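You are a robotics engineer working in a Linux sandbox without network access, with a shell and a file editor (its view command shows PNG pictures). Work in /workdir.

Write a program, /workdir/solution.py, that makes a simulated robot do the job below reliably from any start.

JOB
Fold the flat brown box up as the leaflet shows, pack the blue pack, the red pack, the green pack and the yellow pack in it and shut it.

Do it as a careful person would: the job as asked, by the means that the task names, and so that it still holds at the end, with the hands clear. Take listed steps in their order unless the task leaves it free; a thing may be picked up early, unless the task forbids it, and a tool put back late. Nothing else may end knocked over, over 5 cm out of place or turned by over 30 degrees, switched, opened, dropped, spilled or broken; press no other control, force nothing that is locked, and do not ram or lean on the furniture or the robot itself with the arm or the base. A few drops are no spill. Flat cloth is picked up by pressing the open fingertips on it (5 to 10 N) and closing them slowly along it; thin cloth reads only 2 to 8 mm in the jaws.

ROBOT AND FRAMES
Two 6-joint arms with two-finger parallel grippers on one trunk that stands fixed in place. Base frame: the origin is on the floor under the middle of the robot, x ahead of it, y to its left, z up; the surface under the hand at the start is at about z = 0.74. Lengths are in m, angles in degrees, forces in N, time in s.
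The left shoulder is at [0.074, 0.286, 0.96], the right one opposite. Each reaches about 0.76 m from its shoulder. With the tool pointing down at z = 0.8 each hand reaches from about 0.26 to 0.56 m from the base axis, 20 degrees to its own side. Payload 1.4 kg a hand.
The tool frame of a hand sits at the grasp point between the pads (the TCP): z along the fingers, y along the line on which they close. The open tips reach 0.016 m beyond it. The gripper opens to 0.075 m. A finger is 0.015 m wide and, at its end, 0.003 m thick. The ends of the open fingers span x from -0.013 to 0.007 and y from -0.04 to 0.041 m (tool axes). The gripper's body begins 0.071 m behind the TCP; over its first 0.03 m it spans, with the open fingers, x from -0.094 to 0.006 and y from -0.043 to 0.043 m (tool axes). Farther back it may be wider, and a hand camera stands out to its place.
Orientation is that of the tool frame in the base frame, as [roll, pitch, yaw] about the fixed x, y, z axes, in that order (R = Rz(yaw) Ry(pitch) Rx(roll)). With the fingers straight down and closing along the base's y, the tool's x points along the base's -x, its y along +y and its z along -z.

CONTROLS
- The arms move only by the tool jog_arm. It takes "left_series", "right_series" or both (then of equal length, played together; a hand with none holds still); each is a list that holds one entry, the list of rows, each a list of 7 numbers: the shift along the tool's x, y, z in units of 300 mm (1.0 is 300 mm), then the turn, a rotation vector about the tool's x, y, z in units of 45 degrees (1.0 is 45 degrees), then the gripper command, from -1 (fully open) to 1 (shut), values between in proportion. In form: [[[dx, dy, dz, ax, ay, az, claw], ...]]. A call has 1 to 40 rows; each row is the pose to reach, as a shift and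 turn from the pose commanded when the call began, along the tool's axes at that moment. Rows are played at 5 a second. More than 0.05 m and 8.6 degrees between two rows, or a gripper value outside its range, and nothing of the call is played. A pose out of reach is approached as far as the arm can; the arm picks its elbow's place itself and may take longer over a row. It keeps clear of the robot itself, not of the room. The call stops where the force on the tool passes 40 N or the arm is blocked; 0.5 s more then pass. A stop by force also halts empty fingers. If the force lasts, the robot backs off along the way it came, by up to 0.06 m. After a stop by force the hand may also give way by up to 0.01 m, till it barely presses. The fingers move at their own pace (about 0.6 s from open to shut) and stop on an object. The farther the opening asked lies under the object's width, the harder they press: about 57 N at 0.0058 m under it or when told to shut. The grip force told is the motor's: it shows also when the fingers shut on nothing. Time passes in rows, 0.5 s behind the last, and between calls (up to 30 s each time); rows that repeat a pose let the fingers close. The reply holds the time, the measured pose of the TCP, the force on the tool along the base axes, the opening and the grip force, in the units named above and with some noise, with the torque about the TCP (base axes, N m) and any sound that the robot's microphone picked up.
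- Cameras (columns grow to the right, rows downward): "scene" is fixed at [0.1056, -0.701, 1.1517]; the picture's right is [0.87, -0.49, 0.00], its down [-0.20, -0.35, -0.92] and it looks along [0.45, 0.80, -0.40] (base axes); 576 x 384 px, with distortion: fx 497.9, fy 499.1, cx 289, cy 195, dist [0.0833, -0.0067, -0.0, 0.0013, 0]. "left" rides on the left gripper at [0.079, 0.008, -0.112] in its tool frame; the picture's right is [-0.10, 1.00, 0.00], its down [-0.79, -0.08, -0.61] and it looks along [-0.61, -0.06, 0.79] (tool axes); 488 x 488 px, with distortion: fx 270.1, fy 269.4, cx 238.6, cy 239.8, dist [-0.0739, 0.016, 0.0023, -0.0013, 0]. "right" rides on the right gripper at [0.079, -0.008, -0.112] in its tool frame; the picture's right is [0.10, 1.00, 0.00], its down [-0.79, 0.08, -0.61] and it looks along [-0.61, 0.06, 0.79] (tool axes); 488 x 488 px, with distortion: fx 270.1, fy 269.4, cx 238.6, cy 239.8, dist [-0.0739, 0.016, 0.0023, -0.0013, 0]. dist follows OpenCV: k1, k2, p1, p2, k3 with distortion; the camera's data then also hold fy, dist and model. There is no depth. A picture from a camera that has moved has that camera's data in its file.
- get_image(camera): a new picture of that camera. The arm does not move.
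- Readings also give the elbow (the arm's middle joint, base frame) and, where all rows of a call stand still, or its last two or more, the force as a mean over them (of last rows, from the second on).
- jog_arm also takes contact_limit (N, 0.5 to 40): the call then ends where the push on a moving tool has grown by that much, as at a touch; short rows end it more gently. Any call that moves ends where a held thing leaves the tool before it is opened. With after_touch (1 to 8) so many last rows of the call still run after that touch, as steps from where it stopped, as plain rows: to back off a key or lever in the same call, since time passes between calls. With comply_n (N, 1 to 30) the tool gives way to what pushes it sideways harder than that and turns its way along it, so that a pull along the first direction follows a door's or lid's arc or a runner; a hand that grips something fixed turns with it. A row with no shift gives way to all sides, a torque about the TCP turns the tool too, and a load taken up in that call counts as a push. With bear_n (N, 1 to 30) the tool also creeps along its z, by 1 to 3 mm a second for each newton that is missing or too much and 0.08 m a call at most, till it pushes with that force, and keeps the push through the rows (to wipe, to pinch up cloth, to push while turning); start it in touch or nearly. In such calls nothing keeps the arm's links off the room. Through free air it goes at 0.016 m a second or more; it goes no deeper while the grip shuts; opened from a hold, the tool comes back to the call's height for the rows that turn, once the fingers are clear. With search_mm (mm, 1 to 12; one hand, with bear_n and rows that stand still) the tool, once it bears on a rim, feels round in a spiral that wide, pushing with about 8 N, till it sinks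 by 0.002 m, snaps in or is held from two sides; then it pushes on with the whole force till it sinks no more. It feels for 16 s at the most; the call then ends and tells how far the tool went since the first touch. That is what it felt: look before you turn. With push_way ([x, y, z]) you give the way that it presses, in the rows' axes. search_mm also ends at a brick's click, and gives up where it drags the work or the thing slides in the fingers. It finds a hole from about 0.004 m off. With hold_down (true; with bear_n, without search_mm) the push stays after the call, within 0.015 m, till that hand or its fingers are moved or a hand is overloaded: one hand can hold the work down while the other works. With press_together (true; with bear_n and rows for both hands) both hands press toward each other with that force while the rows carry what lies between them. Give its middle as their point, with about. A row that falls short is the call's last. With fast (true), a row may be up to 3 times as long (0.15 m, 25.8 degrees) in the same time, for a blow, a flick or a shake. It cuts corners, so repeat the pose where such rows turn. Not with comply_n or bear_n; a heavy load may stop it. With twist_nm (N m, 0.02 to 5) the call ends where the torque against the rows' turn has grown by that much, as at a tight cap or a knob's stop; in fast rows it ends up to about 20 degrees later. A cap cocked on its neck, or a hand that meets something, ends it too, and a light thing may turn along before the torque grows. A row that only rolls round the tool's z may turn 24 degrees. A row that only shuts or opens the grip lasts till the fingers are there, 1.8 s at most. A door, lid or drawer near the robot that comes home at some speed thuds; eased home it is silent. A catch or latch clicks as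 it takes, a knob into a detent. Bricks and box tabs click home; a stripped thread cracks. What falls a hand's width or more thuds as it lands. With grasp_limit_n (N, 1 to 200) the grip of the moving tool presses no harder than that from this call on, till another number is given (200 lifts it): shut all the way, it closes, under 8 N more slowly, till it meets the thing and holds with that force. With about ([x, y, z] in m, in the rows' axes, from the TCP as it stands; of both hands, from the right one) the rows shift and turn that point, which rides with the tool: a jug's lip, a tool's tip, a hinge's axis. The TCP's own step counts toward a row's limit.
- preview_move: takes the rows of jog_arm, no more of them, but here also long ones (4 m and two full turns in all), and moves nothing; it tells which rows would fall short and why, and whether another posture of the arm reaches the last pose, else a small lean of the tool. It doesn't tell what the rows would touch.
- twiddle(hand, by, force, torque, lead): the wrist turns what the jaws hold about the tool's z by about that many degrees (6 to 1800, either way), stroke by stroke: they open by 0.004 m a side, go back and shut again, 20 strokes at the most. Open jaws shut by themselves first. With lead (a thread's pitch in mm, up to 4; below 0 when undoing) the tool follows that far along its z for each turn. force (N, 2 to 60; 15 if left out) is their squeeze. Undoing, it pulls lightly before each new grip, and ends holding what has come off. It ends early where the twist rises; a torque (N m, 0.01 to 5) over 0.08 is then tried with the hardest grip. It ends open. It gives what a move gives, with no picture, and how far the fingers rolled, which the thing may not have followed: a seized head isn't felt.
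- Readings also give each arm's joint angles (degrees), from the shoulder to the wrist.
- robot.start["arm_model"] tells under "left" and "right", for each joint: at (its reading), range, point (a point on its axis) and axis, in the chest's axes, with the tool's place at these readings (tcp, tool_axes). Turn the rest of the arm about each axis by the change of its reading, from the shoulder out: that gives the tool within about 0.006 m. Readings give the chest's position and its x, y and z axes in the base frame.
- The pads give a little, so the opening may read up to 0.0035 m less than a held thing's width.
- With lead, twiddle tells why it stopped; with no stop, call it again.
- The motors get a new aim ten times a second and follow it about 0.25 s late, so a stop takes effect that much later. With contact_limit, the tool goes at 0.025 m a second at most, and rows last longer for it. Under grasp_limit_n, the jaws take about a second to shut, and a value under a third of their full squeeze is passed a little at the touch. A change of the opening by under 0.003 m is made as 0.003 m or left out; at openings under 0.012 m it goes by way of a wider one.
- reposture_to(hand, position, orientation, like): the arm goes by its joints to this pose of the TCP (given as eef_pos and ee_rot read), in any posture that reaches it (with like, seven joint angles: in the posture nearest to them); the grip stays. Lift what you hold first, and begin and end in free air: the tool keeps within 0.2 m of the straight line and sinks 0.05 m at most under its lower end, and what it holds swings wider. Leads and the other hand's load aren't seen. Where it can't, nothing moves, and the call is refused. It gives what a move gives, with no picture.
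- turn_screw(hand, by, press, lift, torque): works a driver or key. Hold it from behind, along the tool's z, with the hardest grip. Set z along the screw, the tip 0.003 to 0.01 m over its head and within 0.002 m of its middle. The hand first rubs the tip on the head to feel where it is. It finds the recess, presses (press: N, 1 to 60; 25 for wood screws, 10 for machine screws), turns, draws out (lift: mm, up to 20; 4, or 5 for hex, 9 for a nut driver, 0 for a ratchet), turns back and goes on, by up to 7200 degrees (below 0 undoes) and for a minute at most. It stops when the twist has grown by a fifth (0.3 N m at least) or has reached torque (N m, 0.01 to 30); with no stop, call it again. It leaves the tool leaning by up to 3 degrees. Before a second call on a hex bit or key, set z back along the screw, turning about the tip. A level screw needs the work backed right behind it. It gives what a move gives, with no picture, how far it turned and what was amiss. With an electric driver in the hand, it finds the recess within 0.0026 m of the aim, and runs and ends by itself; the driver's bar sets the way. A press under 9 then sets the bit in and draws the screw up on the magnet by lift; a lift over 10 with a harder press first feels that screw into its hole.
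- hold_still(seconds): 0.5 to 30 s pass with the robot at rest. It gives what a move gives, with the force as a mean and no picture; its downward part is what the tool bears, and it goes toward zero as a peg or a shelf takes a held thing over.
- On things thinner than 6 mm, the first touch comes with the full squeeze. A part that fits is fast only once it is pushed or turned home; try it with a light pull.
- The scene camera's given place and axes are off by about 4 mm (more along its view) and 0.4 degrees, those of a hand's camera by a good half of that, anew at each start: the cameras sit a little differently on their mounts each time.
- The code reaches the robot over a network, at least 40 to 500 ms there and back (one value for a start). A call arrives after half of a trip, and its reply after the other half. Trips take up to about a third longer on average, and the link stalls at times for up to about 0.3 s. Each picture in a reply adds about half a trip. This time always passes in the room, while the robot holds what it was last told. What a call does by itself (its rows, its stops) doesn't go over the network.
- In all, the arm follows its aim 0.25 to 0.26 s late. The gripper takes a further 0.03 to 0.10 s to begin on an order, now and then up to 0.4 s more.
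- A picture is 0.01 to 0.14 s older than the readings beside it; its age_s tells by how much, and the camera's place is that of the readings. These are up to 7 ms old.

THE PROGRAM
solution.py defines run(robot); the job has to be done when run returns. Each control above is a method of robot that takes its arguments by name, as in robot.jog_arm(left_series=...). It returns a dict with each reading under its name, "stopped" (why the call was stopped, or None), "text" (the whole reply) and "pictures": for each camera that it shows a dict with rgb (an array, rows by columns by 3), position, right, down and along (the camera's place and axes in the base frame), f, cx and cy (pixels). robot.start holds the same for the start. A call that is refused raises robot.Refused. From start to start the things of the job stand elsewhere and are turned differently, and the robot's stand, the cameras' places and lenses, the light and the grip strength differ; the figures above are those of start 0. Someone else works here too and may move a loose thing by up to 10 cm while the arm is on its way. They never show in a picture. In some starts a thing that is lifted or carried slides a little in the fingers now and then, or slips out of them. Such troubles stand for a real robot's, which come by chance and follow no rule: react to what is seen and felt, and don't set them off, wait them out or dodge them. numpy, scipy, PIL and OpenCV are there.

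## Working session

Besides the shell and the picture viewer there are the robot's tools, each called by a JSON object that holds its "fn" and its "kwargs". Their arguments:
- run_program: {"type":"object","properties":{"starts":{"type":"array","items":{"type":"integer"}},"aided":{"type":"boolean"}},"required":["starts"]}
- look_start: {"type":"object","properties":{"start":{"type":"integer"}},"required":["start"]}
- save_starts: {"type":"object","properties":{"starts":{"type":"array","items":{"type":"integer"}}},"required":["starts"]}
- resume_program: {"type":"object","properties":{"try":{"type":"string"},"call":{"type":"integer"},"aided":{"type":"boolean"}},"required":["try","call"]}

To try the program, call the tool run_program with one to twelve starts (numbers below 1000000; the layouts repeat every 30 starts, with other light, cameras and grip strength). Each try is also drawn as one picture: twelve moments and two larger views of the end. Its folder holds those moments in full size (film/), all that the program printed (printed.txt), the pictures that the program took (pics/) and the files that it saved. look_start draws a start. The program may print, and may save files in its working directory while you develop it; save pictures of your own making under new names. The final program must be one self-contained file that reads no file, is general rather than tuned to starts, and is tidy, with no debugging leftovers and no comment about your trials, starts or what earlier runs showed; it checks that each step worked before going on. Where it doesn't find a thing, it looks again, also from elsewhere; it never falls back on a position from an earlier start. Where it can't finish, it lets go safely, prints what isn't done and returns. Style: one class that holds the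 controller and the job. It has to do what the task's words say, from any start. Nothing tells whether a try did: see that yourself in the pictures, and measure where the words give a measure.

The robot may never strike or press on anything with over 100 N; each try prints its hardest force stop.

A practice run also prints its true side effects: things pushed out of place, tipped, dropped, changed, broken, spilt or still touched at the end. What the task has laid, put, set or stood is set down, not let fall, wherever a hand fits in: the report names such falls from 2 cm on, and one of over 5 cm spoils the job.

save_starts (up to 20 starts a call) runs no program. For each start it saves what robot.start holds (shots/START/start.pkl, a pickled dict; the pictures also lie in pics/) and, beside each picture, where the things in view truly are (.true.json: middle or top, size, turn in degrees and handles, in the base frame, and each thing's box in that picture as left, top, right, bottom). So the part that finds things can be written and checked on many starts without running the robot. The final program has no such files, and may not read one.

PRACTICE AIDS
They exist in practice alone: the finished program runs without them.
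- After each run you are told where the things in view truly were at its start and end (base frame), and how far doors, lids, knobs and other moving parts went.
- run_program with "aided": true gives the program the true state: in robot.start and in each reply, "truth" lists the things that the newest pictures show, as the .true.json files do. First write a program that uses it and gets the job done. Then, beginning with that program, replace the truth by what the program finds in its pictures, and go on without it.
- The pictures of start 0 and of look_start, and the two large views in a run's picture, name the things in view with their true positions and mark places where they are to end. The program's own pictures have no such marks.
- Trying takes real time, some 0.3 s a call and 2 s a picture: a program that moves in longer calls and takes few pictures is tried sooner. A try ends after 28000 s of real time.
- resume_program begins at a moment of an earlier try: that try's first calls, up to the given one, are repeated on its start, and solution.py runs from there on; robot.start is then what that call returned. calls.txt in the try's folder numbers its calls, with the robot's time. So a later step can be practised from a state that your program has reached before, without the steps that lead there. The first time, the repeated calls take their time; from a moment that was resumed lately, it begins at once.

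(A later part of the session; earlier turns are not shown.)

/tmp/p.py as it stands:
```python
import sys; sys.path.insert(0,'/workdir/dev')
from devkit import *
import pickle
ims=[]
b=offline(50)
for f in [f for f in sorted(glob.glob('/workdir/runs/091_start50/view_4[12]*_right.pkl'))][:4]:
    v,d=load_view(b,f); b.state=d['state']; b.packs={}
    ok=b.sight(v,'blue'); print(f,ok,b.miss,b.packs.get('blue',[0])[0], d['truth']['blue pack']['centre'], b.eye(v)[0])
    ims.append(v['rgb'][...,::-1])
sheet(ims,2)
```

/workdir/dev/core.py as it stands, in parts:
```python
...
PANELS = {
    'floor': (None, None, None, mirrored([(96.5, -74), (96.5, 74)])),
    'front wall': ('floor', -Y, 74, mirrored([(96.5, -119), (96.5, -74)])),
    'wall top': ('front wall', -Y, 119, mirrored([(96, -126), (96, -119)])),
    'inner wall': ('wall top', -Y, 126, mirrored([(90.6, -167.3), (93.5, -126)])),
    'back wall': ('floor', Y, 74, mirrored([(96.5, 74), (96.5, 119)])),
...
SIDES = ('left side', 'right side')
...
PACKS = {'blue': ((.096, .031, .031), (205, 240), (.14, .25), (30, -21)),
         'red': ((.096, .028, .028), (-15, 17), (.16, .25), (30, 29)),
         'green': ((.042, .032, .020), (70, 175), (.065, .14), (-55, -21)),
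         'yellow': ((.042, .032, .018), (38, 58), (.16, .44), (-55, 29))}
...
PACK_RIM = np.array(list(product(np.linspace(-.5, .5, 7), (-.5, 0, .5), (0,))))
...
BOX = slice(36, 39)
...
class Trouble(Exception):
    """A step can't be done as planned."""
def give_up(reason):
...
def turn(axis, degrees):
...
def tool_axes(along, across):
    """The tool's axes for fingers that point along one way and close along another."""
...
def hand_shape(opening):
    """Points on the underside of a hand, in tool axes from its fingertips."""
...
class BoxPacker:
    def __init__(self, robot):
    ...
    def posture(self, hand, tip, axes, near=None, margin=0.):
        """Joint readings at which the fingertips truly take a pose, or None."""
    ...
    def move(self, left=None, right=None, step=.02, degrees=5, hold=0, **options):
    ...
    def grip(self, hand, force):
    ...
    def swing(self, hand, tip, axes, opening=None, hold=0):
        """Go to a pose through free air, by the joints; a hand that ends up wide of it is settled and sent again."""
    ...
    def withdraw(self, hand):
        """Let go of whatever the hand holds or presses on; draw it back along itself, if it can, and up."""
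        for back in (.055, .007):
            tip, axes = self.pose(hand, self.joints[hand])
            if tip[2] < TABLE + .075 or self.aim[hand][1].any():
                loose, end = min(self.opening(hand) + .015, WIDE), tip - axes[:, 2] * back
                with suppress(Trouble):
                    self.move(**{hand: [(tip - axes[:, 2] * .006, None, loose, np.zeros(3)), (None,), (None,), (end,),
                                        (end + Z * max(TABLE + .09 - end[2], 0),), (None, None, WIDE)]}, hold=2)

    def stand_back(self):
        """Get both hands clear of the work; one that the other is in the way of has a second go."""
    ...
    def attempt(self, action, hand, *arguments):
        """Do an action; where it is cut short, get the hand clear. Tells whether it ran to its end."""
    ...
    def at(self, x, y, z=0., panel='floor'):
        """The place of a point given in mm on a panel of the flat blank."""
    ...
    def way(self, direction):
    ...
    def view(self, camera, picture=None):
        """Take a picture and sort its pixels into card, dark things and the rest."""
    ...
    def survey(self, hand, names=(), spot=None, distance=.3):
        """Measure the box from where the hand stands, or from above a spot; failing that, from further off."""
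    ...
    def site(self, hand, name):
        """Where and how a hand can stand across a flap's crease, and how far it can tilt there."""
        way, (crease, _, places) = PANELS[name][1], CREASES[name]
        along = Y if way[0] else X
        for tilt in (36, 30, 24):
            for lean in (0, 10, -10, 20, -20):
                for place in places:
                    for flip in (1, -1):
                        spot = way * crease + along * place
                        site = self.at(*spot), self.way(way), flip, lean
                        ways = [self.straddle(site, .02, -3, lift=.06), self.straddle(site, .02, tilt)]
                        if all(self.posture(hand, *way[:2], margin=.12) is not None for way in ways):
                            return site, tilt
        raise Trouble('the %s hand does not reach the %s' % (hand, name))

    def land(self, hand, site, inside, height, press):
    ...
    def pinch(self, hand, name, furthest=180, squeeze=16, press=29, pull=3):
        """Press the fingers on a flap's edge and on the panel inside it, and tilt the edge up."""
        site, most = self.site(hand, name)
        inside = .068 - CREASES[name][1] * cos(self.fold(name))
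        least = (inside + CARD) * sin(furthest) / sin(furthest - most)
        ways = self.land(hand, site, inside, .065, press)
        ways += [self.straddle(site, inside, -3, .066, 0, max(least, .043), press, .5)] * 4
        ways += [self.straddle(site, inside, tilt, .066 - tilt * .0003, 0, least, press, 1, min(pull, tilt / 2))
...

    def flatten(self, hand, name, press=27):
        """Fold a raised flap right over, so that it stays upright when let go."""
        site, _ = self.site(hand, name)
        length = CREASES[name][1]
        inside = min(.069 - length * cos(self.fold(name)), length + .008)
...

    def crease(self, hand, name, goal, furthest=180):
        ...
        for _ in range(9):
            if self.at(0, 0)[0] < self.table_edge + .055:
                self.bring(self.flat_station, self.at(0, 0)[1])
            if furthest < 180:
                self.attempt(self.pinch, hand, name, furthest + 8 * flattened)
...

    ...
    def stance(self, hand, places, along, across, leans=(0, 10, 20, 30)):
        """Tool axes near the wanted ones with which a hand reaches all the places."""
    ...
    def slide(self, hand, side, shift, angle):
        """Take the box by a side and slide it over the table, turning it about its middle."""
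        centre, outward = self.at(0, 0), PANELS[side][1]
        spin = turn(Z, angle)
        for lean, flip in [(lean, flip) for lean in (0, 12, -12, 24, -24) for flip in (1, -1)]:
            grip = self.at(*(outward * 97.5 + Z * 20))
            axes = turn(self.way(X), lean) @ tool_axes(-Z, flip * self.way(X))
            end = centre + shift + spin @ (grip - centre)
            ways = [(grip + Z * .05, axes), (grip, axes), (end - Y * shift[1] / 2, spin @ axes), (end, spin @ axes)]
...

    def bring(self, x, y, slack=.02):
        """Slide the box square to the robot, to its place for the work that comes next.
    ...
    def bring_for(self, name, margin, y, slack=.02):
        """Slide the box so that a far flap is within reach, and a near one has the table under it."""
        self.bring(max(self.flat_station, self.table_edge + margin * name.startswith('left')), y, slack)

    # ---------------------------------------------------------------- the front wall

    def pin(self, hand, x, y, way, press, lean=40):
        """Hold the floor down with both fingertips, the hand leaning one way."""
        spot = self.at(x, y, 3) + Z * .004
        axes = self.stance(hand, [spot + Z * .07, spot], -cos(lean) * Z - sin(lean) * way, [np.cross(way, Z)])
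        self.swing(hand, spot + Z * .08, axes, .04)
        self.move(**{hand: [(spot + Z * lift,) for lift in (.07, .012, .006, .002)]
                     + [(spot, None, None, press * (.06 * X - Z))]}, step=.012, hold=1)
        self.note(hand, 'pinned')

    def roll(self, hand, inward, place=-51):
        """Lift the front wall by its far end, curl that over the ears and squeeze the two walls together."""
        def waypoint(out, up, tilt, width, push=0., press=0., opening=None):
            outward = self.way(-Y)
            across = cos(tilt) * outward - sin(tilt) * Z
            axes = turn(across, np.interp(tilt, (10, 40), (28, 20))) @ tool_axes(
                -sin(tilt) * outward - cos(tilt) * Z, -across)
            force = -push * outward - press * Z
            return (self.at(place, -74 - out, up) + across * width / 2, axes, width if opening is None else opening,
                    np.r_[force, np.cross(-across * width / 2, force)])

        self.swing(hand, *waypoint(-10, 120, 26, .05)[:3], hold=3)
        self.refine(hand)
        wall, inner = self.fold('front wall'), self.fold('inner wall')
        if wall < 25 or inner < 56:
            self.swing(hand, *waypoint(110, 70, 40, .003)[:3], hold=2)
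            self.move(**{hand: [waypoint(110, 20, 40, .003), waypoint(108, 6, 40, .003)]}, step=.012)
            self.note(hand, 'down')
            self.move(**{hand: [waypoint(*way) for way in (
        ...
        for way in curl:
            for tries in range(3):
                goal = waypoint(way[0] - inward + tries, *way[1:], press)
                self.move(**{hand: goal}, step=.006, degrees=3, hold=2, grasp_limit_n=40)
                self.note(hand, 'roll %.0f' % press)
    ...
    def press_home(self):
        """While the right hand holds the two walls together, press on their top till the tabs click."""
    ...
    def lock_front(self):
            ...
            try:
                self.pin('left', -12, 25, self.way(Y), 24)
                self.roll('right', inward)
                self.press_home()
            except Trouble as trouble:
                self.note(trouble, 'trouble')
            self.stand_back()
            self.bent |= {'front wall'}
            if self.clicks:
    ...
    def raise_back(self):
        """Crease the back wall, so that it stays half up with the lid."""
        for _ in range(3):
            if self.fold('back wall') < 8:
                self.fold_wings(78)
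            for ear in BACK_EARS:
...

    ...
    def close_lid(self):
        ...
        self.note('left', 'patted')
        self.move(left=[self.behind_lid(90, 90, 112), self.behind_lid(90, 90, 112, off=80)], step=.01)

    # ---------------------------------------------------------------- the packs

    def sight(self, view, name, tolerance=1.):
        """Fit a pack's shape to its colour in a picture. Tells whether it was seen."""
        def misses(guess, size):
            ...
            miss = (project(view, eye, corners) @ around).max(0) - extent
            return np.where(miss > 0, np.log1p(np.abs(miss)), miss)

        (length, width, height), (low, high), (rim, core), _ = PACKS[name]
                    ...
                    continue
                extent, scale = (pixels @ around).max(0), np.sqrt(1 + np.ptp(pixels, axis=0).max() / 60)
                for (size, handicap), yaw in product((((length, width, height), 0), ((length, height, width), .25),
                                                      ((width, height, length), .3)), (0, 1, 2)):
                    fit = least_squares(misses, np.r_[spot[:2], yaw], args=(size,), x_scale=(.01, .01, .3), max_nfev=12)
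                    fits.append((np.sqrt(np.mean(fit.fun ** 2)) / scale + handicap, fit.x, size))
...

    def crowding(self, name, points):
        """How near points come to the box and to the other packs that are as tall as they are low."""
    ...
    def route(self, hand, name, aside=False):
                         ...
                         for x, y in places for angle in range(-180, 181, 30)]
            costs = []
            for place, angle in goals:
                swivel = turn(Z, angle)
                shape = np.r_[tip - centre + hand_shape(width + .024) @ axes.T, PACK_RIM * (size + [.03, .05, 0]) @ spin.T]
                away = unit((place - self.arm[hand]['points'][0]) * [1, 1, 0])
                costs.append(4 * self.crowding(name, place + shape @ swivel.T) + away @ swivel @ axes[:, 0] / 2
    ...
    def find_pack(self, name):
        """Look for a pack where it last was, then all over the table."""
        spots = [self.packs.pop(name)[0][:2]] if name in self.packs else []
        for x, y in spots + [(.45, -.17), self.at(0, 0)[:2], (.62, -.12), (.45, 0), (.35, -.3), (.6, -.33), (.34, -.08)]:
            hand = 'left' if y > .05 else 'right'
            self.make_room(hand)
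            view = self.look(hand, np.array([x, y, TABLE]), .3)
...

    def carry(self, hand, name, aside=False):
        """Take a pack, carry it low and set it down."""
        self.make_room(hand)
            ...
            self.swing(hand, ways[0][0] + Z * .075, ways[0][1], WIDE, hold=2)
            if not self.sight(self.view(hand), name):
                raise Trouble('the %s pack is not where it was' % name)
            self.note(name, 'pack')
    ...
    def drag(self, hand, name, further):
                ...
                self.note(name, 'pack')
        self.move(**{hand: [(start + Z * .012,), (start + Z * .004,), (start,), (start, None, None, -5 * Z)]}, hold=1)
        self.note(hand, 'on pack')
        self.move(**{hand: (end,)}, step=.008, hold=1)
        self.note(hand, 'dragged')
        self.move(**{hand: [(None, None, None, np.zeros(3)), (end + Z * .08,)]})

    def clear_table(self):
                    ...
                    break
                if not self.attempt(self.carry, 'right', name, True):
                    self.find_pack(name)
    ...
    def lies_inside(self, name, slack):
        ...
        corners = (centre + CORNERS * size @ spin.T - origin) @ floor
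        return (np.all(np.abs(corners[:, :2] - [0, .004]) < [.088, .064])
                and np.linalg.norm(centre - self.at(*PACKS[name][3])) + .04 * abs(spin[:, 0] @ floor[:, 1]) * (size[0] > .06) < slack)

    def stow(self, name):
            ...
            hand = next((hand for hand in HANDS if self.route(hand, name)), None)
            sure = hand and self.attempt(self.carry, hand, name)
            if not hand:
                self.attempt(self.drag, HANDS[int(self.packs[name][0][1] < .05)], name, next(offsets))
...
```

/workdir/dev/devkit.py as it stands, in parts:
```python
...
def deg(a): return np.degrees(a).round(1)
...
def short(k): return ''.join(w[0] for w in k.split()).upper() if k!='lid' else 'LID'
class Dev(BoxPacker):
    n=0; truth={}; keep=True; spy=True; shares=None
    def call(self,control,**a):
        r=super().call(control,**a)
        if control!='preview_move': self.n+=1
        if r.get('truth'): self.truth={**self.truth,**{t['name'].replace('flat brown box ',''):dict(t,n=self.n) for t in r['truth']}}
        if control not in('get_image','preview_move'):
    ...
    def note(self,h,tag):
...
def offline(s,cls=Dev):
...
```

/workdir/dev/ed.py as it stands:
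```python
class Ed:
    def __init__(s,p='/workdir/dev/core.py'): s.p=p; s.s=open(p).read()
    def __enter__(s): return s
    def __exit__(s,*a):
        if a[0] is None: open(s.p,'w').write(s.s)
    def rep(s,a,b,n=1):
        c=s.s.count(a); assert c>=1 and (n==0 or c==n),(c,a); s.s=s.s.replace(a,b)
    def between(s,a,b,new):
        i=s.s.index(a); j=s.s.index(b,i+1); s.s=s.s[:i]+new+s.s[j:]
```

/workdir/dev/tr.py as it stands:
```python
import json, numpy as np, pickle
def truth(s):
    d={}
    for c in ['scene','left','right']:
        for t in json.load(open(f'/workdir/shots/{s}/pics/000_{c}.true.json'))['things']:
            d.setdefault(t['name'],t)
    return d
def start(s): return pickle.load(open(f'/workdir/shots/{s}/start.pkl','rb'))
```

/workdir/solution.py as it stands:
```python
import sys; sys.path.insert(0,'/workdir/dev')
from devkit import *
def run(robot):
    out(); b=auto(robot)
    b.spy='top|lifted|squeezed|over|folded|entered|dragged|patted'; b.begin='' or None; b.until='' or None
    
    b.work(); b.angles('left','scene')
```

```bash
cd /workdir/dev; cp core.py core_091.py; cat > /tmp/e.py <<'E'
from ed import Ed
with Ed() as e:
    e.rep('''        """Where and how a hand can stand across a flap's crease, and how far it can tilt there."""''',
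          '''        """Where and how a hand can stand across a flap's crease, and how far it can tilt there; or None."""''')
    e.rep('''                            return site, tilt
        raise Trouble('the %s hand does not reach the %s' % (hand, name))
''','''                            return site, tilt
        return None
''')
    e.rep('''        site, most = self.site(hand, name)
''','''        site, most = self.site(hand, name) or give_up('the %s is out of reach' % name)
''')
    e.rep('''        site, _ = self.site(hand, name)
''','''        site, _ = self.site(hand, name) or give_up('the %s is out of reach' % name)
''')
    e.rep('''            if self.at(0, 0)[0] < self.table_edge + .055:
                self.bring(self.flat_station, self.at(0, 0)[1])
''','''            self.keep_in_reach(hand, name)
''')
    e.rep('''            grip = self.at(*(outward * 97.5 + Z * 20))
            axes = turn(self.way(X), lean) @ tool_axes(-Z, flip * self.way(X))
''','''            axes = off_trunk @ turn(self.way(X), lean) @ tool_axes(-Z, flip * self.way(X))
''')
    e.rep('''        centre, outward = self.at(0, 0), PANELS[side][1]
        spin = turn(Z, angle)
''','''        centre, grip = self.at(0, 0), self.at(*(PANELS[side][1] * 97.5 + Z * 20))
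        spin, off_trunk = turn(Z, angle), turn(Y, np.interp(grip[0], (.205, .255), (24, 0)))
''')
    e.rep('''        self.bring(max(self.flat_station, self.table_edge + margin * name.startswith('left')), y, slack)
''','''        self.bring(max(self.flat_station, self.table_edge + margin * name.startswith('left')), y, slack)

    def draw(self, hand, start, end, press):
        """Lower the shut fingers on a thing that lies just under them, and draw it over the table."""
        self.move(**{hand: [(start + Z * lift,) for lift in (.012, .004, 0)] + [(start, None, None, -press * Z)]},
                  hold=1)
        self.note(hand, 'on it')
        self.move(**{hand: (end,)}, step=.008, hold=1)
        self.note(hand, 'dragged')
        self.move(**{hand: [(None, None, None, np.zeros(3)), (end + Z * .08,)]})

    def tow(self, hand, side):
        """Draw the box nearer by its floor, as no side stands yet to take it by."""
        start = self.at(*(PANELS[side][1] * 70 + Z * 3))
        end = start - X * .06
        axes = self.stance(hand, [start, start + Z * .06, end], -Z, (Y, -Y), range(0, 51, 5))
        self.swing(hand, start + Z * .06, axes, .003)
        self.draw(hand, start, end, 12)

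    def keep_in_reach(self, hand, name):
        """Put the box back where the creasing of a flap has made it creep too near or too far."""
        x, y, _ = self.at(0, 0)
        reached = self.site(hand, name)
        if max(map(self.fold, SIDES)) < 55:
            if not reached:
                self.attempt(self.tow, hand, name)
                self.survey(hand, [name])
                self.note(hand, 'measured')
        elif not reached or x < max(self.table_edge + .055, .35):
            self.bring_for(name, .135, .3 if name in SIDES else y)
''')
    e.rep('''        self.move(**{hand: [(start + Z * .012,), (start + Z * .004,), (start,), (start, None, None, -5 * Z)]}, hold=1)
        self.note(hand, 'on pack')
        self.move(**{hand: (end,)}, step=.008, hold=1)
        self.note(hand, 'dragged')
        self.move(**{hand: [(None, None, None, np.zeros(3)), (end + Z * .08,)]})
''','''        self.draw(hand, start, end, 5)
''')
    e.rep('''            return np.where(miss > 0, np.log1p(np.abs(miss)), miss)
''','''            return np.where(miss > 0, np.log1p(np.abs(miss)) * np.where(cut_off, .4, 1), miss)
''')
    e.rep('''                extent, scale = (pixels @ around).max(0), np.sqrt(1 + np.ptp(pixels, axis=0).max() / 60)
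''','''                extent, scale = (pixels @ around).max(0), np.sqrt(1 + np.ptp(pixels, axis=0).max() / 60)
                outermost = pixels[(pixels @ around).argmax(0)]
                cut_off = np.minimum(outermost, mask.shape[::-1] - outermost).min(1) < 3
''')
    e.rep('''    def carry(self, hand, name, aside=False):
        """Take a pack, carry it low and set it down."""''','''    def carry(self, hand, name, aside=False, just_seen=False):
        """Take a pack, carry it low and set it down. Unless it was just seen, it has to show from close by."""''')
    e.rep('''            if not self.sight(self.view(hand), name):
                raise Trouble('the %s pack is not where it was' % name)''','''            if not (self.sight(self.view(hand), name) or just_seen):
                raise Trouble('the %s pack is not where it was' % name)''')
    e.rep('''            sure = hand and self.attempt(self.carry, hand, name)
''','''            sure = hand and self.attempt(self.carry, hand, name, False, tries > 1 and not sure)
''')
    e.rep('''            for _ in range(3):
                if name not in self.packs:
                    self.find_pack(name)''','''            for tries in range(3):
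                if name not in self.packs:
                    self.find_pack(name)''')
    e.rep('''self.attempt(self.carry, 'right', name, True):''','''self.attempt(self.carry, 'right', name, True, tries > 1):''')
E
PYTHONPATH=/workdir/dev python3 /tmp/e.py; python3 /tmp/p.py; sed -n '96,173p;457,799p' core.py
```

```text
/workdir/runs/091_start50/view_419_right.pkl True 0.63 [ 0.6574 -0.0805  0.74  ] [0.659, -0.071, 0.755] [ 0.5964 -0.1708  0.8397]
/workdir/runs/091_start50/view_421_right.pkl True 0.58 [ 0.6549 -0.0775  0.74  ] [0.659, -0.071, 0.755] [ 0.4329 -0.1683  0.9743]
/workdir/runs/091_start50/view_423_right.pkl True 0.75 [ 0.6567 -0.0763  0.74  ] [0.659, -0.071, 0.755] [ 0.6027 -0.1838  0.8389]
/workdir/runs/091_start50/view_425_right.pkl True 0.5 [ 0.6584 -0.0756  0.74  ] [0.659, -0.071, 0.755] [ 0.4358 -0.1717  0.9753]
class Trouble(Exception):
    """A step can't be done as planned."""


def give_up(reason):
    raise Trouble(reason)


def sin(degrees):
    return np.sin(np.radians(degrees))


def cos(degrees):
    return np.cos(np.radians(degrees))


def unit(v):
    return v / np.linalg.norm(v, axis=-1, keepdims=True)


def rotation(vector):
    return cv2.Rodrigues(np.asarray(vector, float))[0]


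def turn(axis, degrees):
    return rotation(axis * np.radians(degrees))


def rotation_vector(matrix):
    return Rotation.from_matrix(matrix).as_rotvec()


def tool_axes(along, across):
    """The tool's axes for fingers that point along one way and close along another."""
    z = unit(along)
    y = unit(across - z * (across @ z))
    return np.c_[np.cross(y, z), y, z]


def project(picture, eye, points):
    """Pixels at which a camera with the pose eye sees points."""
    seen = (points - eye[0]) @ eye[1]
    flat = np.clip(seen[..., :2] / np.maximum(seen[..., 2:], .005), -2, 2)
    x, y = flat[..., 0], flat[..., 1]
    k1, k2, p1, p2, _ = picture['dist']
    r2 = np.minimum(x * x + y * y, 3)
    gain = 1 + k1 * r2 + k2 * r2 * r2
    return np.stack([picture['f'] * (x * gain + 2 * p1 * x * y + p2 * (r2 + 2 * x * x)) + picture['cx'],
                     picture['fy'] * (y * gain + p1 * (r2 + 2 * y * y) + 2 * p2 * x * y) + picture['cy']], -1)


def sample(image, pixels, outside=0.):
    return map_coordinates(image, [pixels[..., 1], pixels[..., 0]], order=1, cval=outside)


def rim_points(outline, spacing=.005):
    """Points along an outline given in mm, with the outward normal at each."""
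    corners = np.c_[np.array(outline) / 1000, np.full(len(outline), CARD / 2)]
    points, normals = [], []
    for a, b in zip(corners, np.roll(corners, -1, 0)):
        count = max(1, round(np.linalg.norm(b - a) / spacing))
        points += [a + (b - a) * (i + .5) / count for i in range(count)]
        normals += [np.cross(unit(b - a), Z)] * count
    return np.array(points), np.array(normals)


def hand_shape(opening):
    """Points on the underside of a hand, in tool axes from its fingertips."""
    fingers = [(x, side * (opening / 2 + .002 + up / 5), -up)
               for up in np.arange(0, .06, .012) for x in (.006, -.006 - up) for side in (1, -1)]
    return np.array(fingers + list(product((-.094, -.05, .006), (-.043, 0, .043), (-.08,)))
                    + list(product((.06, .1), (-.02, .02), (-.115, -.14))))


RIMS = [(name, *rim_points(panel[3])) for name, panel in PANELS.items()]
RIMS += [('inner wall', *rim_points(tab)) for tab in TABS]
FINE_RIMS = {name: rim_points(panel[3], .001) for name, panel in PANELS.items()}

    # ---------------------------------------------------------------- the box as a model

    def frames(self, state=None):
        """For each panel, the turn and shift that take it from the flat blank to where it is."""
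        state = self.state if state is None else state
        x, y, yaw = state[BOX]
        frames = {'floor': (rotation(Z * yaw), np.array([x, y, TABLE]))}
        for name in FLAPS:
            parent, way, crease, _ = PANELS[name]
            pivot = way * crease / 1000 + Z * CARD / 2
            fold = rotation(np.cross(way, Z) * state[FOLD[name]])
            spin, move = frames[parent]
            frames[name] = (spin @ fold, spin @ (pivot - fold @ pivot) + move)
        return frames

    def at(self, x, y, z=0., panel='floor'):
        """The place of a point given in mm on a panel of the flat blank."""
        spin, move = self.frames()[panel]
        return spin @ np.array([x, y, z]) / 1000 + move

    def way(self, direction):
        return rotation(Z * self.state[BOX][2]) @ direction

    def fold(self, name):
        """A flap's angle in degrees; the inner wall's takes in the narrow wall top's."""
        return np.degrees(self.state[FOLD[name]] + (self.state[FOLD['wall top']] if name == 'inner wall' else 0))

    # ---------------------------------------------------------------- seeing

    def view(self, camera, picture=None):
        """Take a picture and sort its pixels into card, dark things and the rest."""
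        view = dict(picture or self.call('get_image', camera=camera)['pictures'][camera], camera=camera)
        if camera != 'scene':
            view['joints'] = self.read_joints(camera)
            view['play'] = PLAY * self.lag[camera] / LAG
        raw = view['rgb'].astype('f4')
        smooth = cv2.GaussianBlur(raw, (0, 0), 1)
        bright = smooth.max(2)
        grey = (np.ptp(smooth, axis=2) < .2 * bright) & (bright > np.percentile(bright, 55))
        balance = np.median(smooth[grey], 0) if grey.sum() > 500 else np.ones(3)
        view['colour'] = smooth * (balance.mean() / balance).astype('f4')
        red, green, blue = view['colour'].transpose(2, 0, 1)
        warmth = (red - blue) / (red + blue + 15)
        hue = (red - green) / np.maximum(red - blue, 1)
        card = (warmth > .11) & (warmth < .55) & (hue > .25) & (hue < .75)
        level = np.percentile(red[card], 70) if card.sum() > 200 else 150
        dark = ((bright < .36 * level) & (warmth < .2)).astype('u1')
        dark = cv2.morphologyEx(dark, cv2.MORPH_OPEN, np.ones((5, 5), 'u1'))
        card &= dark == 0
        ratio = np.median(raw[card, 2] / np.maximum(raw[card, 0], 1)) if card.any() else .6
        view['bright'] = cv2.GaussianBlur(raw.mean(2), (0, 0), .7)
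        view['card'], view['dark'] = card.astype('f4'), cv2.dilate(dark, np.ones((5, 5), 'u1')).astype('f4')
        view['greyness'] = cv2.GaussianBlur(raw[..., 2] - ratio * raw[..., 0], (0, 0), .7) / (level * (1 - ratio))
        return view

    def eye(self, view, state=None):
        """The true place and axes of the camera that took a picture."""
        state = self.state if state is None else state
        camera, place = view['camera'], np.array(view['position'])
        axes = Rotation.from_matrix(np.c_[view['right'], view['down'], view['along']]).as_matrix()
        if camera != 'scene':
            read = self.chain(camera, view['joints'])
            true = self.chain(camera, view['joints'] - view['play'] + state[OFFSET[camera]])
            spin = true[1] @ read[1].T
            place, axes = true[0] + spin @ (place - read[0]) + state[SHIFT[camera]], spin @ axes
        mount = state[MOUNT[camera]]
        return place + axes @ mount[:3], axes @ rotation(mount[3:])

    def outline(self, view, eye, frames):
        """The box's shape in a picture, as a mask."""
        mask = np.zeros(view['card'].shape, 'u1')
        for name, points, _ in RIMS:
            spin, move = frames[name]
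            for side in (-CARD / 2, CARD / 2):
                pixels = project(view, eye, (points + Z * side) @ spin.T + move)
                cv2.fillPoly(mask, [np.round(pixels * 8).astype('i4')], 1, shift=3)
        return mask

    def edges(self, view, eye, state):
        """Points of the box's outline in a picture.

        Gives their pixels, the outward normal at each, and how far each moves along it
        for a shift and turn of the camera and for a change of the box's own state.
        """
        frames = self.frames(state)
        names = np.concatenate([[name] * len(points) for name, points, _ in RIMS])
        points = np.vstack([points @ frames[name][0].T + frames[name][1] for name, points, _ in RIMS])
        outward = np.vstack([normals @ frames[name][0].T for name, _, normals in RIMS])
        up = np.vstack([np.tile(frames[name][0][:, 2], (len(normals), 1)) for name, _, normals in RIMS])
        pixels = project(view, eye, points)
        slope = np.stack([project(view, eye, points + axis * 1e-4) - pixels for axis in (X, Y, Z)], -1) * 1e4
        along = np.einsum('nij,nj->ni', slope, np.cross(up, outward))
        normal = unit(along[:, ::-1] * [1, -1] + 1e-9)
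        gradient = np.einsum('ni,nij->nj', normal, slope)
        sign = np.sign((gradient * outward).sum(1))[:, None]
        normal, gradient = normal * sign, gradient * sign
        points = points + up * np.sign((gradient * up).sum(1))[:, None] * CARD / 2
        pixels = project(view, eye, points)
        mask = self.outline(view, eye, frames)
        keep = (points - eye[0]) @ eye[1][:, 2] > .04
        for reach in (2.5, 5):
            keep &= sample(mask, pixels + normal * reach, 1) == 0
        names, points, pixels, normal, gradient = (a[keep] for a in (names, points, pixels, normal, gradient))
        own = np.zeros((len(points), SIZE))
        own[:, BOX] = np.c_[gradient[:, :2], np.cross(points - frames['floor'][1], gradient)[:, 2]]
        for name in FLAPS:
            moved, flap = names == name, name
            while flap != 'floor':
                parent, way, crease, _ = PANELS[flap]
                spin, move = frames[flap]
                pivot = spin @ (way * crease / 1000 + Z * CARD / 2) + move
                own[moved, FOLD[flap]] = np.cross(points[moved] - pivot, gradient[moved]) @ spin @ np.cross(way, Z)
                flap = parent
        return pixels, normal, -np.c_[gradient, np.cross(points - eye[0], gradient)], own

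    def twists(self, view):
        """How the camera of a picture shifts and turns with each part of the state."""
        place, axes = self.eye(view)
        twists = np.zeros((6, SIZE))
        for part in (MOUNT, OFFSET, SHIFT):
            for i in range(SIZE)[part.get(view['camera'], slice(0))]:
                other = self.eye(view, self.state + np.eye(SIZE)[i] * 1e-5)
                twists[:, i] = np.r_[other[0] - place, rotation_vector(other[1] @ axes.T)] * 1e5
        return twists

    def seek_edge(self, view, pixels, normal, reach):
        """How far along their normals the card's edge lies from these pixels, and where it was found."""
        offsets = np.arange(-reach - 1, reach + 1.1, .5)
        line = pixels[:, None] + offsets[:, None] * normal[:, None]
        level = sample(view['greyness'], line, np.nan)
        rise = np.nan_to_num(level[:, 2:] - level[:, :-2])
        line, offsets = line[:, 1:-1], offsets[1:-1]
        valid = sample(view['card'], line - 3 * normal[:, None]) * (1 - sample(view['dark'], line, 1))
        score = rise * valid / (1 + (offsets / reach) ** 2)
        rows, best = np.arange(len(pixels)), score[:, 1:-1].argmax(1) + 1
        a, b, c = (rise[rows, best + i] for i in (-1, 0, 1))
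        miss = offsets[best] + np.clip(.25 * (a - c) / np.minimum(a - 2 * b + c, -1e-6), -.5, .5)
        return miss, score[rows, best] > .05

    def fit(self, views, known, start):
        """Refine the state by the box's outline in pictures.

        The state's covariance is given, and each picture's camera is allowed a small error of its
        own. Gives the share of the outline that agrees in each, the new state and its covariance.
        """
        size = SIZE + 6 * len(views)
        doubt = np.diag(np.r_[np.zeros(SIZE), np.tile([.0007] * 3 + [.003] * 3, len(views))] ** 2)
        doubt[:SIZE, :SIZE] = known
        prior = np.pad(self.state, (0, size - SIZE))
        state = np.pad(start, (0, size - SIZE))
        twists = [np.c_[self.twists(view), np.eye(6, size - SIZE, 6 * i)] for i, view in enumerate(views)]
        for wide in (30, 20, 13, 8, 5, 3, 3):
            parts = []
            for i, view in enumerate(views):
                reach = max(3, wide * .4) if view['camera'] == 'scene' else wide
                (place, axes), own_error = self.eye(view, state), state[SIZE + 6 * i:]
                pixels, normal, by_camera, own = self.edges(
                    view, (place + own_error[:3], rotation(own_error[3:6]) @ axes), state)
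                noise = np.hypot(.7, .0007 * np.linalg.norm(by_camera[:, :3], axis=1)) * max(1, reach / 5)
                parts.append((by_camera @ twists[i] + np.pad(own, ((0, 0), (0, size - SIZE))),
                              *self.seek_edge(view, pixels, normal, reach), noise,
                              np.full(len(own), .4 + reach / 5), sample(view['dark'], pixels, 1) < .5,
                              np.full(len(own), i)))
            slopes, miss, found, noise, slack, visible, source = map(np.concatenate, zip(*parts))
            step = np.zeros(size)
            for _ in range(4):
                weighted = slopes.T * found / noise ** 2 / (1 + ((miss - slopes @ step) / slack) ** 2)
                after = np.linalg.solve(np.eye(size) + doubt @ weighted @ slopes, doubt)
                step = prior - state + after @ weighted @ (miss + slopes @ (state - prior))
            state = state + step
        agreed = found & (np.abs(miss - slopes @ step) < 1.3)
        shares = [agreed[source == i].sum() / max(visible[source == i].sum(), 40) for i in range(len(views))]
        return shares, state[:SIZE], (after + after.T)[:SIZE, :SIZE] / 2

    def overlap(self, view, state):
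        """How well the box's shape covers the card in a picture."""
        mask = self.outline(view, self.eye(view, state), self.frames(state))
        return (mask * (view['card'] - .5) * (1 - view['dark'])).sum()

    def flutes(self, view, eye, state, name):
        """How plainly the dashes of the card's flutes show where a flap's upward cut edges would be."""
        spin, move = self.frames(state)[name]
        points, normals = FINE_RIMS[name]
        points, normals = points @ spin.T + move, normals @ spin.T
        level = np.log(sample(view['bright'], project(view, eye, points), np.nan) + 10)
        change = np.abs(level - np.roll(level, 3))
        facing = (normals[:, 2] > .3) & ((unit(eye[0] - points) * normals).sum(1) > .15)
        return np.minimum(np.nan_to_num(change[facing]), .3).sum() / max(facing.sum(), 30)

    def measure_ear(self, view, name):
        """Find the angles of an ear and of its side by their cut edges, as seen from above."""
        side, eye, trial, scores = PANELS[name][0], self.eye(view), self.state.copy(), []
        for lean in np.radians(np.arange(55, 101, 1.5)):
            trial[FOLD[side]] = lean
            plain = self.flutes(view, eye, trial, side)
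            for angle in np.radians(np.arange(-45, 98, 2)):
                trial[FOLD[name]] = angle
                scores.append((plain + self.flutes(view, eye, trial, name), lean, angle))
        _, self.state[FOLD[side]], self.state[FOLD[name]] = max(scores)

    def measure(self, views, names=(), learn=False, least=.5):
        """Find the box and the angles of the named flaps anew. Tells whether the pictures agree.

        With learn, they also correct what is known of the cameras and the arms.
        """
        ears, names = [name for name in names if 'ear' in name], [name for name in names if 'ear' not in name]
        spread = np.zeros(SIZE)
        spread[BOX] = .01, .01, .08
        for name in FLAPS:
            spread[FOLD[name]] = np.radians(10 if name in names else 3 if name in self.bent else 0)
        known, before = np.diag(spread ** 2), self.state.copy()
        if learn:
            known[:BOX.start, :BOX.start] = self.doubt
        found = before
        for _ in range(2):
            for name in names:
                trials = np.tile(found, (24, 1))
                trials[:, FOLD[name]] = np.radians(np.arange(-10, 110, 5))
                found = max(trials, key=lambda trial: sum(self.overlap(view, trial) for view in views))
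                self.state[FOLD[name]] = found[FOLD[name]]
            shares, found, after = self.fit(views, known, found)
        self.note(shares, 'shares')
        good = np.median([share for share, view in zip(shares, views) if view['camera'] != 'scene']) > least
        found[BOX.stop:] = np.minimum(found[BOX.stop:], np.radians(105))
        self.state = found if good else before
        if good and learn:
            self.doubt = after[:BOX.start, :BOX.start]
        for name in ears * bool(good):
            self.measure_ear(views[0], name)
        return good

    def search(self, views, radius, turns):
        """Look for the box within a radius of where it was, by its shape as cast on the table."""
        cell, half = .005, 90
        ticks = np.arange(-half - int(radius / cell), half + int(radius / cell) + 1) * cell
        centre = self.at(0, 0)
        ground = centre + np.stack([*np.meshgrid(ticks, ticks), np.zeros((len(ticks),) * 2)], -1)
        sights = []
        for view in views:
            eye = self.eye(view)
            seen = sample((view['card'] - .5) * (1 - view['dark']), project(view, eye, ground))
            sights.append((eye[0], (seen * ((ground - eye[0]) @ eye[1][:, 2] > .05)).astype('f4')))
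        found = []
        for angle in turns:
            trial = self.state.copy()
            trial[BOX][2] += np.radians(angle)
            frames, score = self.frames(trial), 0
            for place, seen in sights:
                shape = np.zeros((2 * half + 1,) * 2, 'f4')
                for name, points, _ in RIMS:
                    rays = points @ frames[name][0].T + frames[name][1] - place
                    cast = place + rays * (TABLE + CARD - place[2]) / np.minimum(rays[:, 2:], -.02) - centre
                    cv2.fillPoly(shape, [np.round(cast[:, :2] / cell + half).astype('i4')], 1)
                score = score + cv2.matchTemplate(seen, shape, cv2.TM_CCORR)
            _, best, _, corner = cv2.minMaxLoc(score)
            trial[BOX][:2] += (np.array(corner) - int(radius / cell)) * cell
            found.append((best, trial))
        self.state = max(found, key=lambda entry: entry[0])[1]

    def sight_fingertips(self, hand, views):
        """Correct a hand camera's mount by where the open fingertips show in its pictures."""
        def expected(state):
            tip, axes = self.pose(hand, views[0]['joints'] - views[0]['play'])
            tips = tip + np.array([[.006, -.0396, 0], [.006, .0396, 0]]) @ axes.T
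            return project(views[0], self.eye(views[0], state), tips)

        grid, seen = np.mgrid[-24:24:.25, -24:24:.25][::-1].transpose(1, 2, 0), []
        for view in views:
            image, tips = cv2.GaussianBlur(view['rgb'].astype('f4').max(2), (0, 0), .6), []
            for guess in expected(self.state):
                patch = sample(image, guess + grid)
                light, dark = np.median(patch[:30]), np.percentile(patch[-20:], 10)
                parts = cv2.connectedComponents((patch < (light + dark) / 2).astype('u1'))[1]
                finger = parts == np.bincount(parts[-1], minlength=2)[1:].argmax() + 1
                top = finger.any(1).argmax()
                if top > 0 and light > 2 * dark:
                    tips.append(guess + [grid[top:top + 12][finger[top:top + 12], 0].mean(), grid[top, 0, 1]])
            if len(tips) == 2:
                seen.append(tips)
        if len(seen) > 2:
            slopes = np.zeros((4, BOX.start))
            for i in range(SIZE)[MOUNT[hand]]:
                slopes[:, i] = (expected(self.state + np.eye(SIZE)[i] * 1e-5) - expected(self.state)).ravel() * 1e5
            gain = self.doubt @ slopes.T @ np.linalg.inv(slopes @ self.doubt @ slopes.T + .5 * np.eye(4))
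            self.state[:BOX.start] += gain @ (np.median(seen, 0) - expected(self.state)).ravel()
            self.doubt -= gain @ slopes @ self.doubt

    def look(self, hand, target, distance=.26, rolls=(0, 40, -40, 80, -80)):
        """Bring a hand's camera over a point and take a picture."""
        away = unit((target - self.arm[hand]['points'][0]) * [1, 1, 0])
        frames = self.frames()
        top = max((points @ frames[name][0].T + frames[name][1])[:, 2].max() for name, points, _ in RIMS)
        top = TABLE + .186 if 'lid' in self.bent else min(top, TABLE + .186)
        distance = max(distance, (top + .155 - target[2]) / .93)
        for nearer, tilt, roll in product((0, .05, .1, .15), (0, 12, 24, 36), rolls):
            axes = turn(np.cross(away, Z), tilt) @ turn(Z, roll) @ tool_axes(-Z, np.cross(Z, away))
            tip = target - away * nearer - axes @ (distance * np.array([-.36, 0, .93]) + [.079, 0, -.128])
            if (tip[0] > .29 or tip[0] > .24 and abs(tip[1]) > .2) and self.posture(hand, tip, axes, margin=.06) is not None:
                self.swing(hand, tip, axes, WIDE, hold=2)
                return self.view(hand)
        raise Trouble('the %s hand cannot look at %s' % (hand, target.round(3)))

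    def park(self, hand):
        side = 1 if hand == 'left' else -1
        self.swing(hand, np.array([.33, .4 * side, .98]), tool_axes(-Z + .2 * X, Y), WIDE)

    def survey(self, hand, names=(), spot=None, distance=.3):
        """Measure the box from where the hand stands, or from above a spot; failing that, from further off."""
        views = [self.view(hand) if spot is None else self.look(hand, self.at(*spot), distance)]
        if self.measure(views + [self.view('scene')], names, least=.72):
            return
        for spot, radius, angle in (((0, 30), .03, 12), ((0, -40), .12, 30), ((0, 100), .15, 60)):
            views.insert(0, self.look(hand, self.at(*spot), .3))
            both, before = views + [self.view('scene')], self.state.copy()
            self.search(both, radius, range(-angle, angle + 1, 3))
            if self.measure(both, names):
                return
            self.state = before
        raise Trouble('the box is not to be seen')

    def calibrate(self, hand):
        """Learn how far an arm's readings and its camera are off, by the box seen from several sides."""
        views = [self.look(hand, self.at(*spot), distance, (roll, roll * .6, 0)) for spot, distance, roll in (
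            ((0, -40), .3, 0), ((50, -70), .21, -70), ((-50, 50), .21, 70), ((0, 90), .26, 0))]
        self.sight_fingertips(hand, views)
        views.append(self.view('scene'))
        for radius, angle in ((.02, 6), (.15, 45), (.25, 180)):
            before = self.state.copy()
            self.search(views, radius, range(-angle, angle + 1, 3))
            if self.measure(views, learn=True):
                return
            self.state = before
        raise Trouble('the box is not to be seen')

    def refine(self, hand):
        """Correct what is known of an arm for the posture that it is in."""
        for part, spread in ((OFFSET[hand], .008), (SHIFT[hand], .003)):
            self.doubt[part, part] += spread ** 2 * np.eye(part.stop - part.start)
        self.note(hand, 'unrefined')
        self.measure([self.view(hand), self.view('scene')], learn=True)
        self.note(hand, 'refined')

    # ---------------------------------------------------------------- creasing a flap that lies flat
```

```bash
cd /workdir/dev; cat build.py; awk 'length>120 {print FILENAME": "FNR": "length": "$0}' core.py | cut -c1-190; grep -n "note(trouble" core.py; python3 - <<'E'
import json,glob
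from tr import start
xs=[]
for s in range(30):
    f=glob.glob('/workdir/shots/%d/pics/*scene*.true.json'%s)
    if not f: continue
    T=json.load(open(f[0]))
    T=T if isinstance(T,list) else T.get('things',T)
    for t in T:
        if t['name']=='flat brown box': xs.append((round(t['centre'][0],3),s,t['yaw']))
print(sorted(xs))
E
```

```text
"""Make the self-contained solution from core.py."""
import re,sys
s=open('/workdir/dev/core.py').read()
s=re.sub(r'(?m)^( *)except Trouble as trouble:\n\1    self\.note\(trouble, \'trouble\'\)\n(?=\1\S)', r'\1except Trouble:\n\1    pass\n', s)
s=re.sub(r'(?m)^( *)except Trouble as trouble:\n\1    self\.note\(trouble, \'trouble\'\)\n', r'\1except Trouble:\n', s)
s=re.sub(r'(?m)^ *self\.(note|mark)\(.*\)\n','',s)
s=re.sub(r'(?m)^ *if self\.skip\(words\): continue\n','',s)
s+='\n\ndef run(robot):\n    BoxPacker(robot).work()\n'
assert 'self.note' not in s and 'self.mark' not in s
compile(s,'solution.py','exec')
open(sys.argv[1] if len(sys.argv)>1 else '/workdir/solution.py','w').write(s)
core.py: 754: 125:             if (tip[0] > .29 or tip[0] > .24 and abs(tip[1]) > .2) and self.posture(hand, tip, axes, margin=.06) is not None:
core.py: 1426: 128:                 options.append((cost + 4 * self.crowding(name, tip + hand_shape(width + .024) @ axes.T) ** 2, tip, axes, width))
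core.py: 1455: 123:                 shape = np.r_[tip - centre + hand_shape(width + .024) @ axes.T, PACK_RIM * (size + [.03, .05, 0]) @ spin.T]
core.py: 1474: 121:         for x, y in spots + [(.45, -.17), self.at(0, 0)[:2], (.62, -.12), (.45, 0), (.35, -.3), (.6, -.33), (.34, -.08)]:
core.py: 1558: 134:                 and np.linalg.norm(centre - self.at(*PACKS[name][3])) + .04 * abs(spin[:, 0] @ floor[:, 1]) * (size[0] > .06) < slack)
core.py: 1688: 121:                  *[('pack the %s pack' % name, partial(self.stow, name)) for name in PACKS], ('shut the lid', self.shut)]
453:            self.note(trouble, 'trouble')
1183:                self.note(trouble, 'trouble')
1245:                self.note(trouble, 'trouble')
1589:                self.note(trouble, 'trouble')
[(0.376, 6, -12.0), (0.394, 19, 19.0), (0.405, 14, -2.0), (0.412, 10, -18.0), (0.413, 1, 153.0), (0.418, 15, 30.0), (0.43, 28, 3.0), (0.431, 8, -7.0), (0.434, 12, -6.0), (0.441, 16, 46.0), (0.441, 17, 10.0), (0.453, 22, -10.0), (0.453, 29, -30.0), (0.463, 3, -2.0), (0.465, 20, -16.0), (0.472, 25, -21.0), (0.475, 9, 9.0), (0.476, 2, -10.0), (0.476, 13, -19.0), (0.477, 0, 33.0), (0.481, 5, 23.0), (0.481, 24, 3.0), (0.49, 4, 0.0), (0.495, 11, -13.0), (0.496, 7, 12.0), (0.496, 23, -172.0), (0.514, 27, -11.0), (0.527, 21, 21.0), (0.534, 18, 43.0), (0.54, 26, 30.0)]
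```

```bash
cd /workdir/dev; cat > /tmp/e.py <<'E'
from ed import Ed
with Ed() as e:
    e.rep('''            if (tip[0] > .29 or tip[0] > .24 and abs(tip[1]) > .2) and self.posture(hand, tip, axes, margin=.06) is not None:
''','''            off_trunk = tip[0] > (.24 if abs(tip[1]) > .2 else .29)
            if off_trunk and self.posture(hand, tip, axes, margin=.06) is not None:
''')
    e.rep('''                options.append((cost + 4 * self.crowding(name, tip + hand_shape(width + .024) @ axes.T) ** 2, tip, axes, width))
''','''                cost += 4 * self.crowding(name, tip + hand_shape(width + .024) @ axes.T) ** 2
                options.append((cost, tip, axes, width))
''')
    e.rep('''            costs = []
            for place, angle in goals:
                swivel = turn(Z, angle)
                shape = np.r_[tip - centre + hand_shape(width + .024) @ axes.T, PACK_RIM * (size + [.03, .05, 0]) @ spin.T]
''','''            shape = np.r_[tip - centre + hand_shape(width + .024) @ axes.T, PACK_RIM * (size + [.03, .05, 0]) @ spin.T]
            costs = []
            for place, angle in goals:
                swivel = turn(Z, angle)
''')
    e.rep('''        spots = [self.packs.pop(name)[0][:2]] if name in self.packs else []
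        for x, y in spots + [(.45, -.17), self.at(0, 0)[:2], (.62, -.12), (.45, 0), (.35, -.3), (.6, -.33), (.34, -.08)]:
''','''        spots = [self.packs.pop(name)[0][:2]] if name in self.packs else []
        spots += [(.45, -.17), self.at(0, 0)[:2], (.62, -.12), (.45, 0), (.35, -.3), (.6, -.33), (.34, -.08)]
        for x, y in spots:
''')
    e.rep('''        return (np.all(np.abs(corners[:, :2] - [0, .004]) < [.088, .064])
                and np.linalg.norm(centre - self.at(*PACKS[name][3])) + .04 * abs(spin[:, 0] @ floor[:, 1]) * (size[0] > .06) < slack)
''','''        askew = .04 * abs(spin[:, 0] @ floor[:, 1]) if size[0] > .06 else 0
        return (np.all(np.abs(corners[:, :2] - [0, .004]) < [.088, .064])
                and np.linalg.norm(centre - self.at(*PACKS[name][3])) + askew < slack)
''')
    e.rep('''                 *[('pack the %s pack' % name, partial(self.stow, name)) for name in PACKS], ('shut the lid', self.shut)]
''','''                 *[('pack the %s pack' % name, partial(self.stow, name)) for name in PACKS],
                 ('shut the lid', self.shut)]
''')
    e.rep('''        except Trouble as trouble:
            self.note(trouble, 'trouble')
            self.withdraw(hand)
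            return False
''','''        except Trouble:
            self.withdraw(hand)
            return False
''')
    e.rep('''            try:
                self.pin('left', -12, 25, self.way(Y), 24)
                self.roll('right', inward)
                self.press_home()
            except Trouble as trouble:
                self.note(trouble, 'trouble')
''','''            with suppress(Trouble):
                self.pin('left', -12, 25, self.way(Y), 24)
                self.roll('right', inward)
                self.press_home()
''')
    e.rep('''            except Trouble as trouble:
                self.note(trouble, 'trouble')
''','''            except Trouble:
''',2)
    e.rep('''step=.01)


    def shut''','''step=.01)

    def shut''')
E
PYTHONPATH=/workdir/dev python3 /tmp/e.py; awk 'length>120' core.py; python3 - <<'E'
s=open('/workdir/dev/devkit.py').read()
s=s.replace("class Dev(BoxPacker):\n","def _ti(self,*a):\n    Exception.__init__(self,*a); print('  TROUBLE',Dev.now,*a)\nTrouble.__init__=_ti\nclass Dev(BoxPacker):\n    now=0\n")
s=s.replace("        if control!='preview_move': self.n+=1\n","        if control!='preview_move': self.n+=1; Dev.now=self.n\n")
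open('/workdir/dev/devkit.py','w').write(s)
s=open('/workdir/dev/build.py').read()
s='\n'.join(l for l in s.split('\n') if 'except Trouble' not in l)
open('/workdir/dev/build.py','w').write(s)
E
python3 build.py /tmp/final.py; wc /tmp/final.py; python3 -m pyflakes /tmp/final.py 2>&1 | head; cat > /tmp/p.py <<'E'
import sys; sys.path.insert(0,'/workdir/dev')
from devkit import *
b=offline(45)
d=pickle.load(open('/workdir/runs/091_start45/mark_125.pkl','rb')); r=b.robot; b.__dict__.update(d); b.robot=r
for x in (.30,.328,.35):
    b.state[BOX][0]=x
    grip=b.at(-97.5,0,20); t=np.interp(grip[0], (.205, .255), (24, 0))
    for flip in (1,-1):
        axes=turn(Y,t)@tool_axes(-Z,flip*b.way(X))
        print(x,t,flip,[ (lambda j: None if j is None else deg(j))(b.posture('left',grip+Z*l,axes,margin=.15)) for l in (0,.05)])
E
python3 /tmp/p.py; for c in "45 125" "57 55" "50 416"; do set -- $c; ../cn 091_start$1 $2; done; ls ../runs/091_start50/mark_4*; ls ../runs/091_start57/mark_05*
```

```text
            if (tip[0] > .29 or tip[0] > .24 and abs(tip[1]) > .2) and self.posture(hand, tip, axes, margin=.06) is not None:
                options.append((cost + 4 * self.crowding(name, tip + hand_shape(width + .024) @ axes.T) ** 2, tip, axes, width))
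                shape = np.r_[tip - centre + hand_shape(width + .024) @ axes.T, PACK_RIM * (size + [.03, .05, 0]) @ spin.T]
        for x, y in spots + [(.45, -.17), self.at(0, 0)[:2], (.62, -.12), (.45, 0), (.35, -.3), (.6, -.33), (.34, -.08)]:
                and np.linalg.norm(centre - self.at(*PACKS[name][3])) + .04 * abs(spin[:, 0] @ floor[:, 1]) * (size[0] > .06) < slack)
                 *[('pack the %s pack' % name, partial(self.stow, name)) for name in PACKS], ('shut the lid', self.shut)]
 1584 10620 86608 /tmp/final.py
python3.13: No module named pyflakes
0.3 24.0 1 [array([ 12.3,  18.2, 143.1,  39.7,  87.9, -88.4]), array([ 12.3,   7.5, 139.7,  53.8,  87.9, -88.4])]
0.3 24.0 -1 [array([-11.7,  20.1, 141.3,  39.5,  97.6,  69.7]), array([-11.7,   9.5, 138.2,  53.2,  97.6,  69.7])]
0.328 11.583303523958014 1 [array([ 12.9,  10.3, 148.1,  30.4,  90.1, -87.1]), array([ 12.9,  -0.5, 143.6,  45.7,  90.1, -87.1])]
0.328 11.583303523958014 -1 [array([-12.2,  12.1, 146.2,  30.4,  95.1,  68.4]), array([-12.2,   1.5, 141.9,  45.3,  95.1,  68.4])]
0.35 1.0233035239580346 1 [array([ 13.6,   4.6, 153.4,  20.4,  92.3, -86.1]), array([ 13.6,  -7. , 148.2,  37.2,  92.3, -86.1])]
0.35 1.0233035239580346 -1 [array([-13. ,   6.3, 151.4,  20.6,  92.8,  67.3]), array([-13. ,  -4.9, 146.4,  36.9,  92.8,  67.3])]
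125 234.6 s get_image

55 115.1 s get_image

417 878.1 s get_image

../runs/091_start50/mark_416.pkl
../runs/091_start57/mark_055.pkl
../runs/091_start57/mark_057.pkl
../runs/091_start57/mark_059.pklTraceback (most recent call last):
  File "/tmp/e.py", line 59, in <module>
    e.rep('''step=.01)
    ~~~~~^^^^^^^^^^^^^
    
    
    ...<2 lines>...
    
    
    def shut''')
    ^^^^^^^^^^^^
  File "/workdir/dev/ed.py", line 7, in rep
    c=s.s.count(a); assert c>=1 and (n==0 or c==n),(c,a); s.s=s.s.replace(a,b)
                           ^^^^^^^^^^^^^^^^^^^^^^^
AssertionError: (0, 'step=.01)\n\n\n    def shut')
Traceback (most recent call last):
  File "/workdir/dev/build.py", line 8, in <module>
    compile(s,'solution.py','exec')
    ~~~~~~~^^^^^^^^^^^^^^^^^^^^^^^^
  File "solution.py", line 1152
    self.stand_back()
    ^^^^
IndentationError: expected an indented block after 'except' statement on line 1151
```

```bash
cd /workdir/dev; python3 - <<'E'
s=open('/tmp/e.py').read()
s=s[:s.index("    e.rep('''step=.01)")]
open('/tmp/e.py','w').write(s)
E
PYTHONPATH=/workdir/dev python3 /tmp/e.py; awk 'length>120' core.py; python3 build.py /tmp/final.py; wc /tmp/final.py; cd ..; ./mk2 '' '' 'top|lifted|squeezed|over|folded|entered|dragged|patted' "b.begin,b.until={'45':('fold the ears','clear the table'),'57':('fold the sides','fold the ears'),'50':('pack the blue','pack the red')}[os.getcwd().split('start')[-1]]"; cat solution.py
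```

```text
 1637 11017 89747 /tmp/final.py
import sys; sys.path.insert(0,'/workdir/dev')
from devkit import *
def run(robot):
    out(); b=auto(robot)
    b.spy='top|lifted|squeezed|over|folded|entered|dragged|patted'; b.begin='' or None; b.until='' or None
    b.begin,b.until={'45':('fold the ears','clear the table'),'57':('fold the sides','fold the ears'),'50':('pack the blue','pack the red')}[os.getcwd().split('start')[-1]]
    b.work(); b.angles('left','scene')
```

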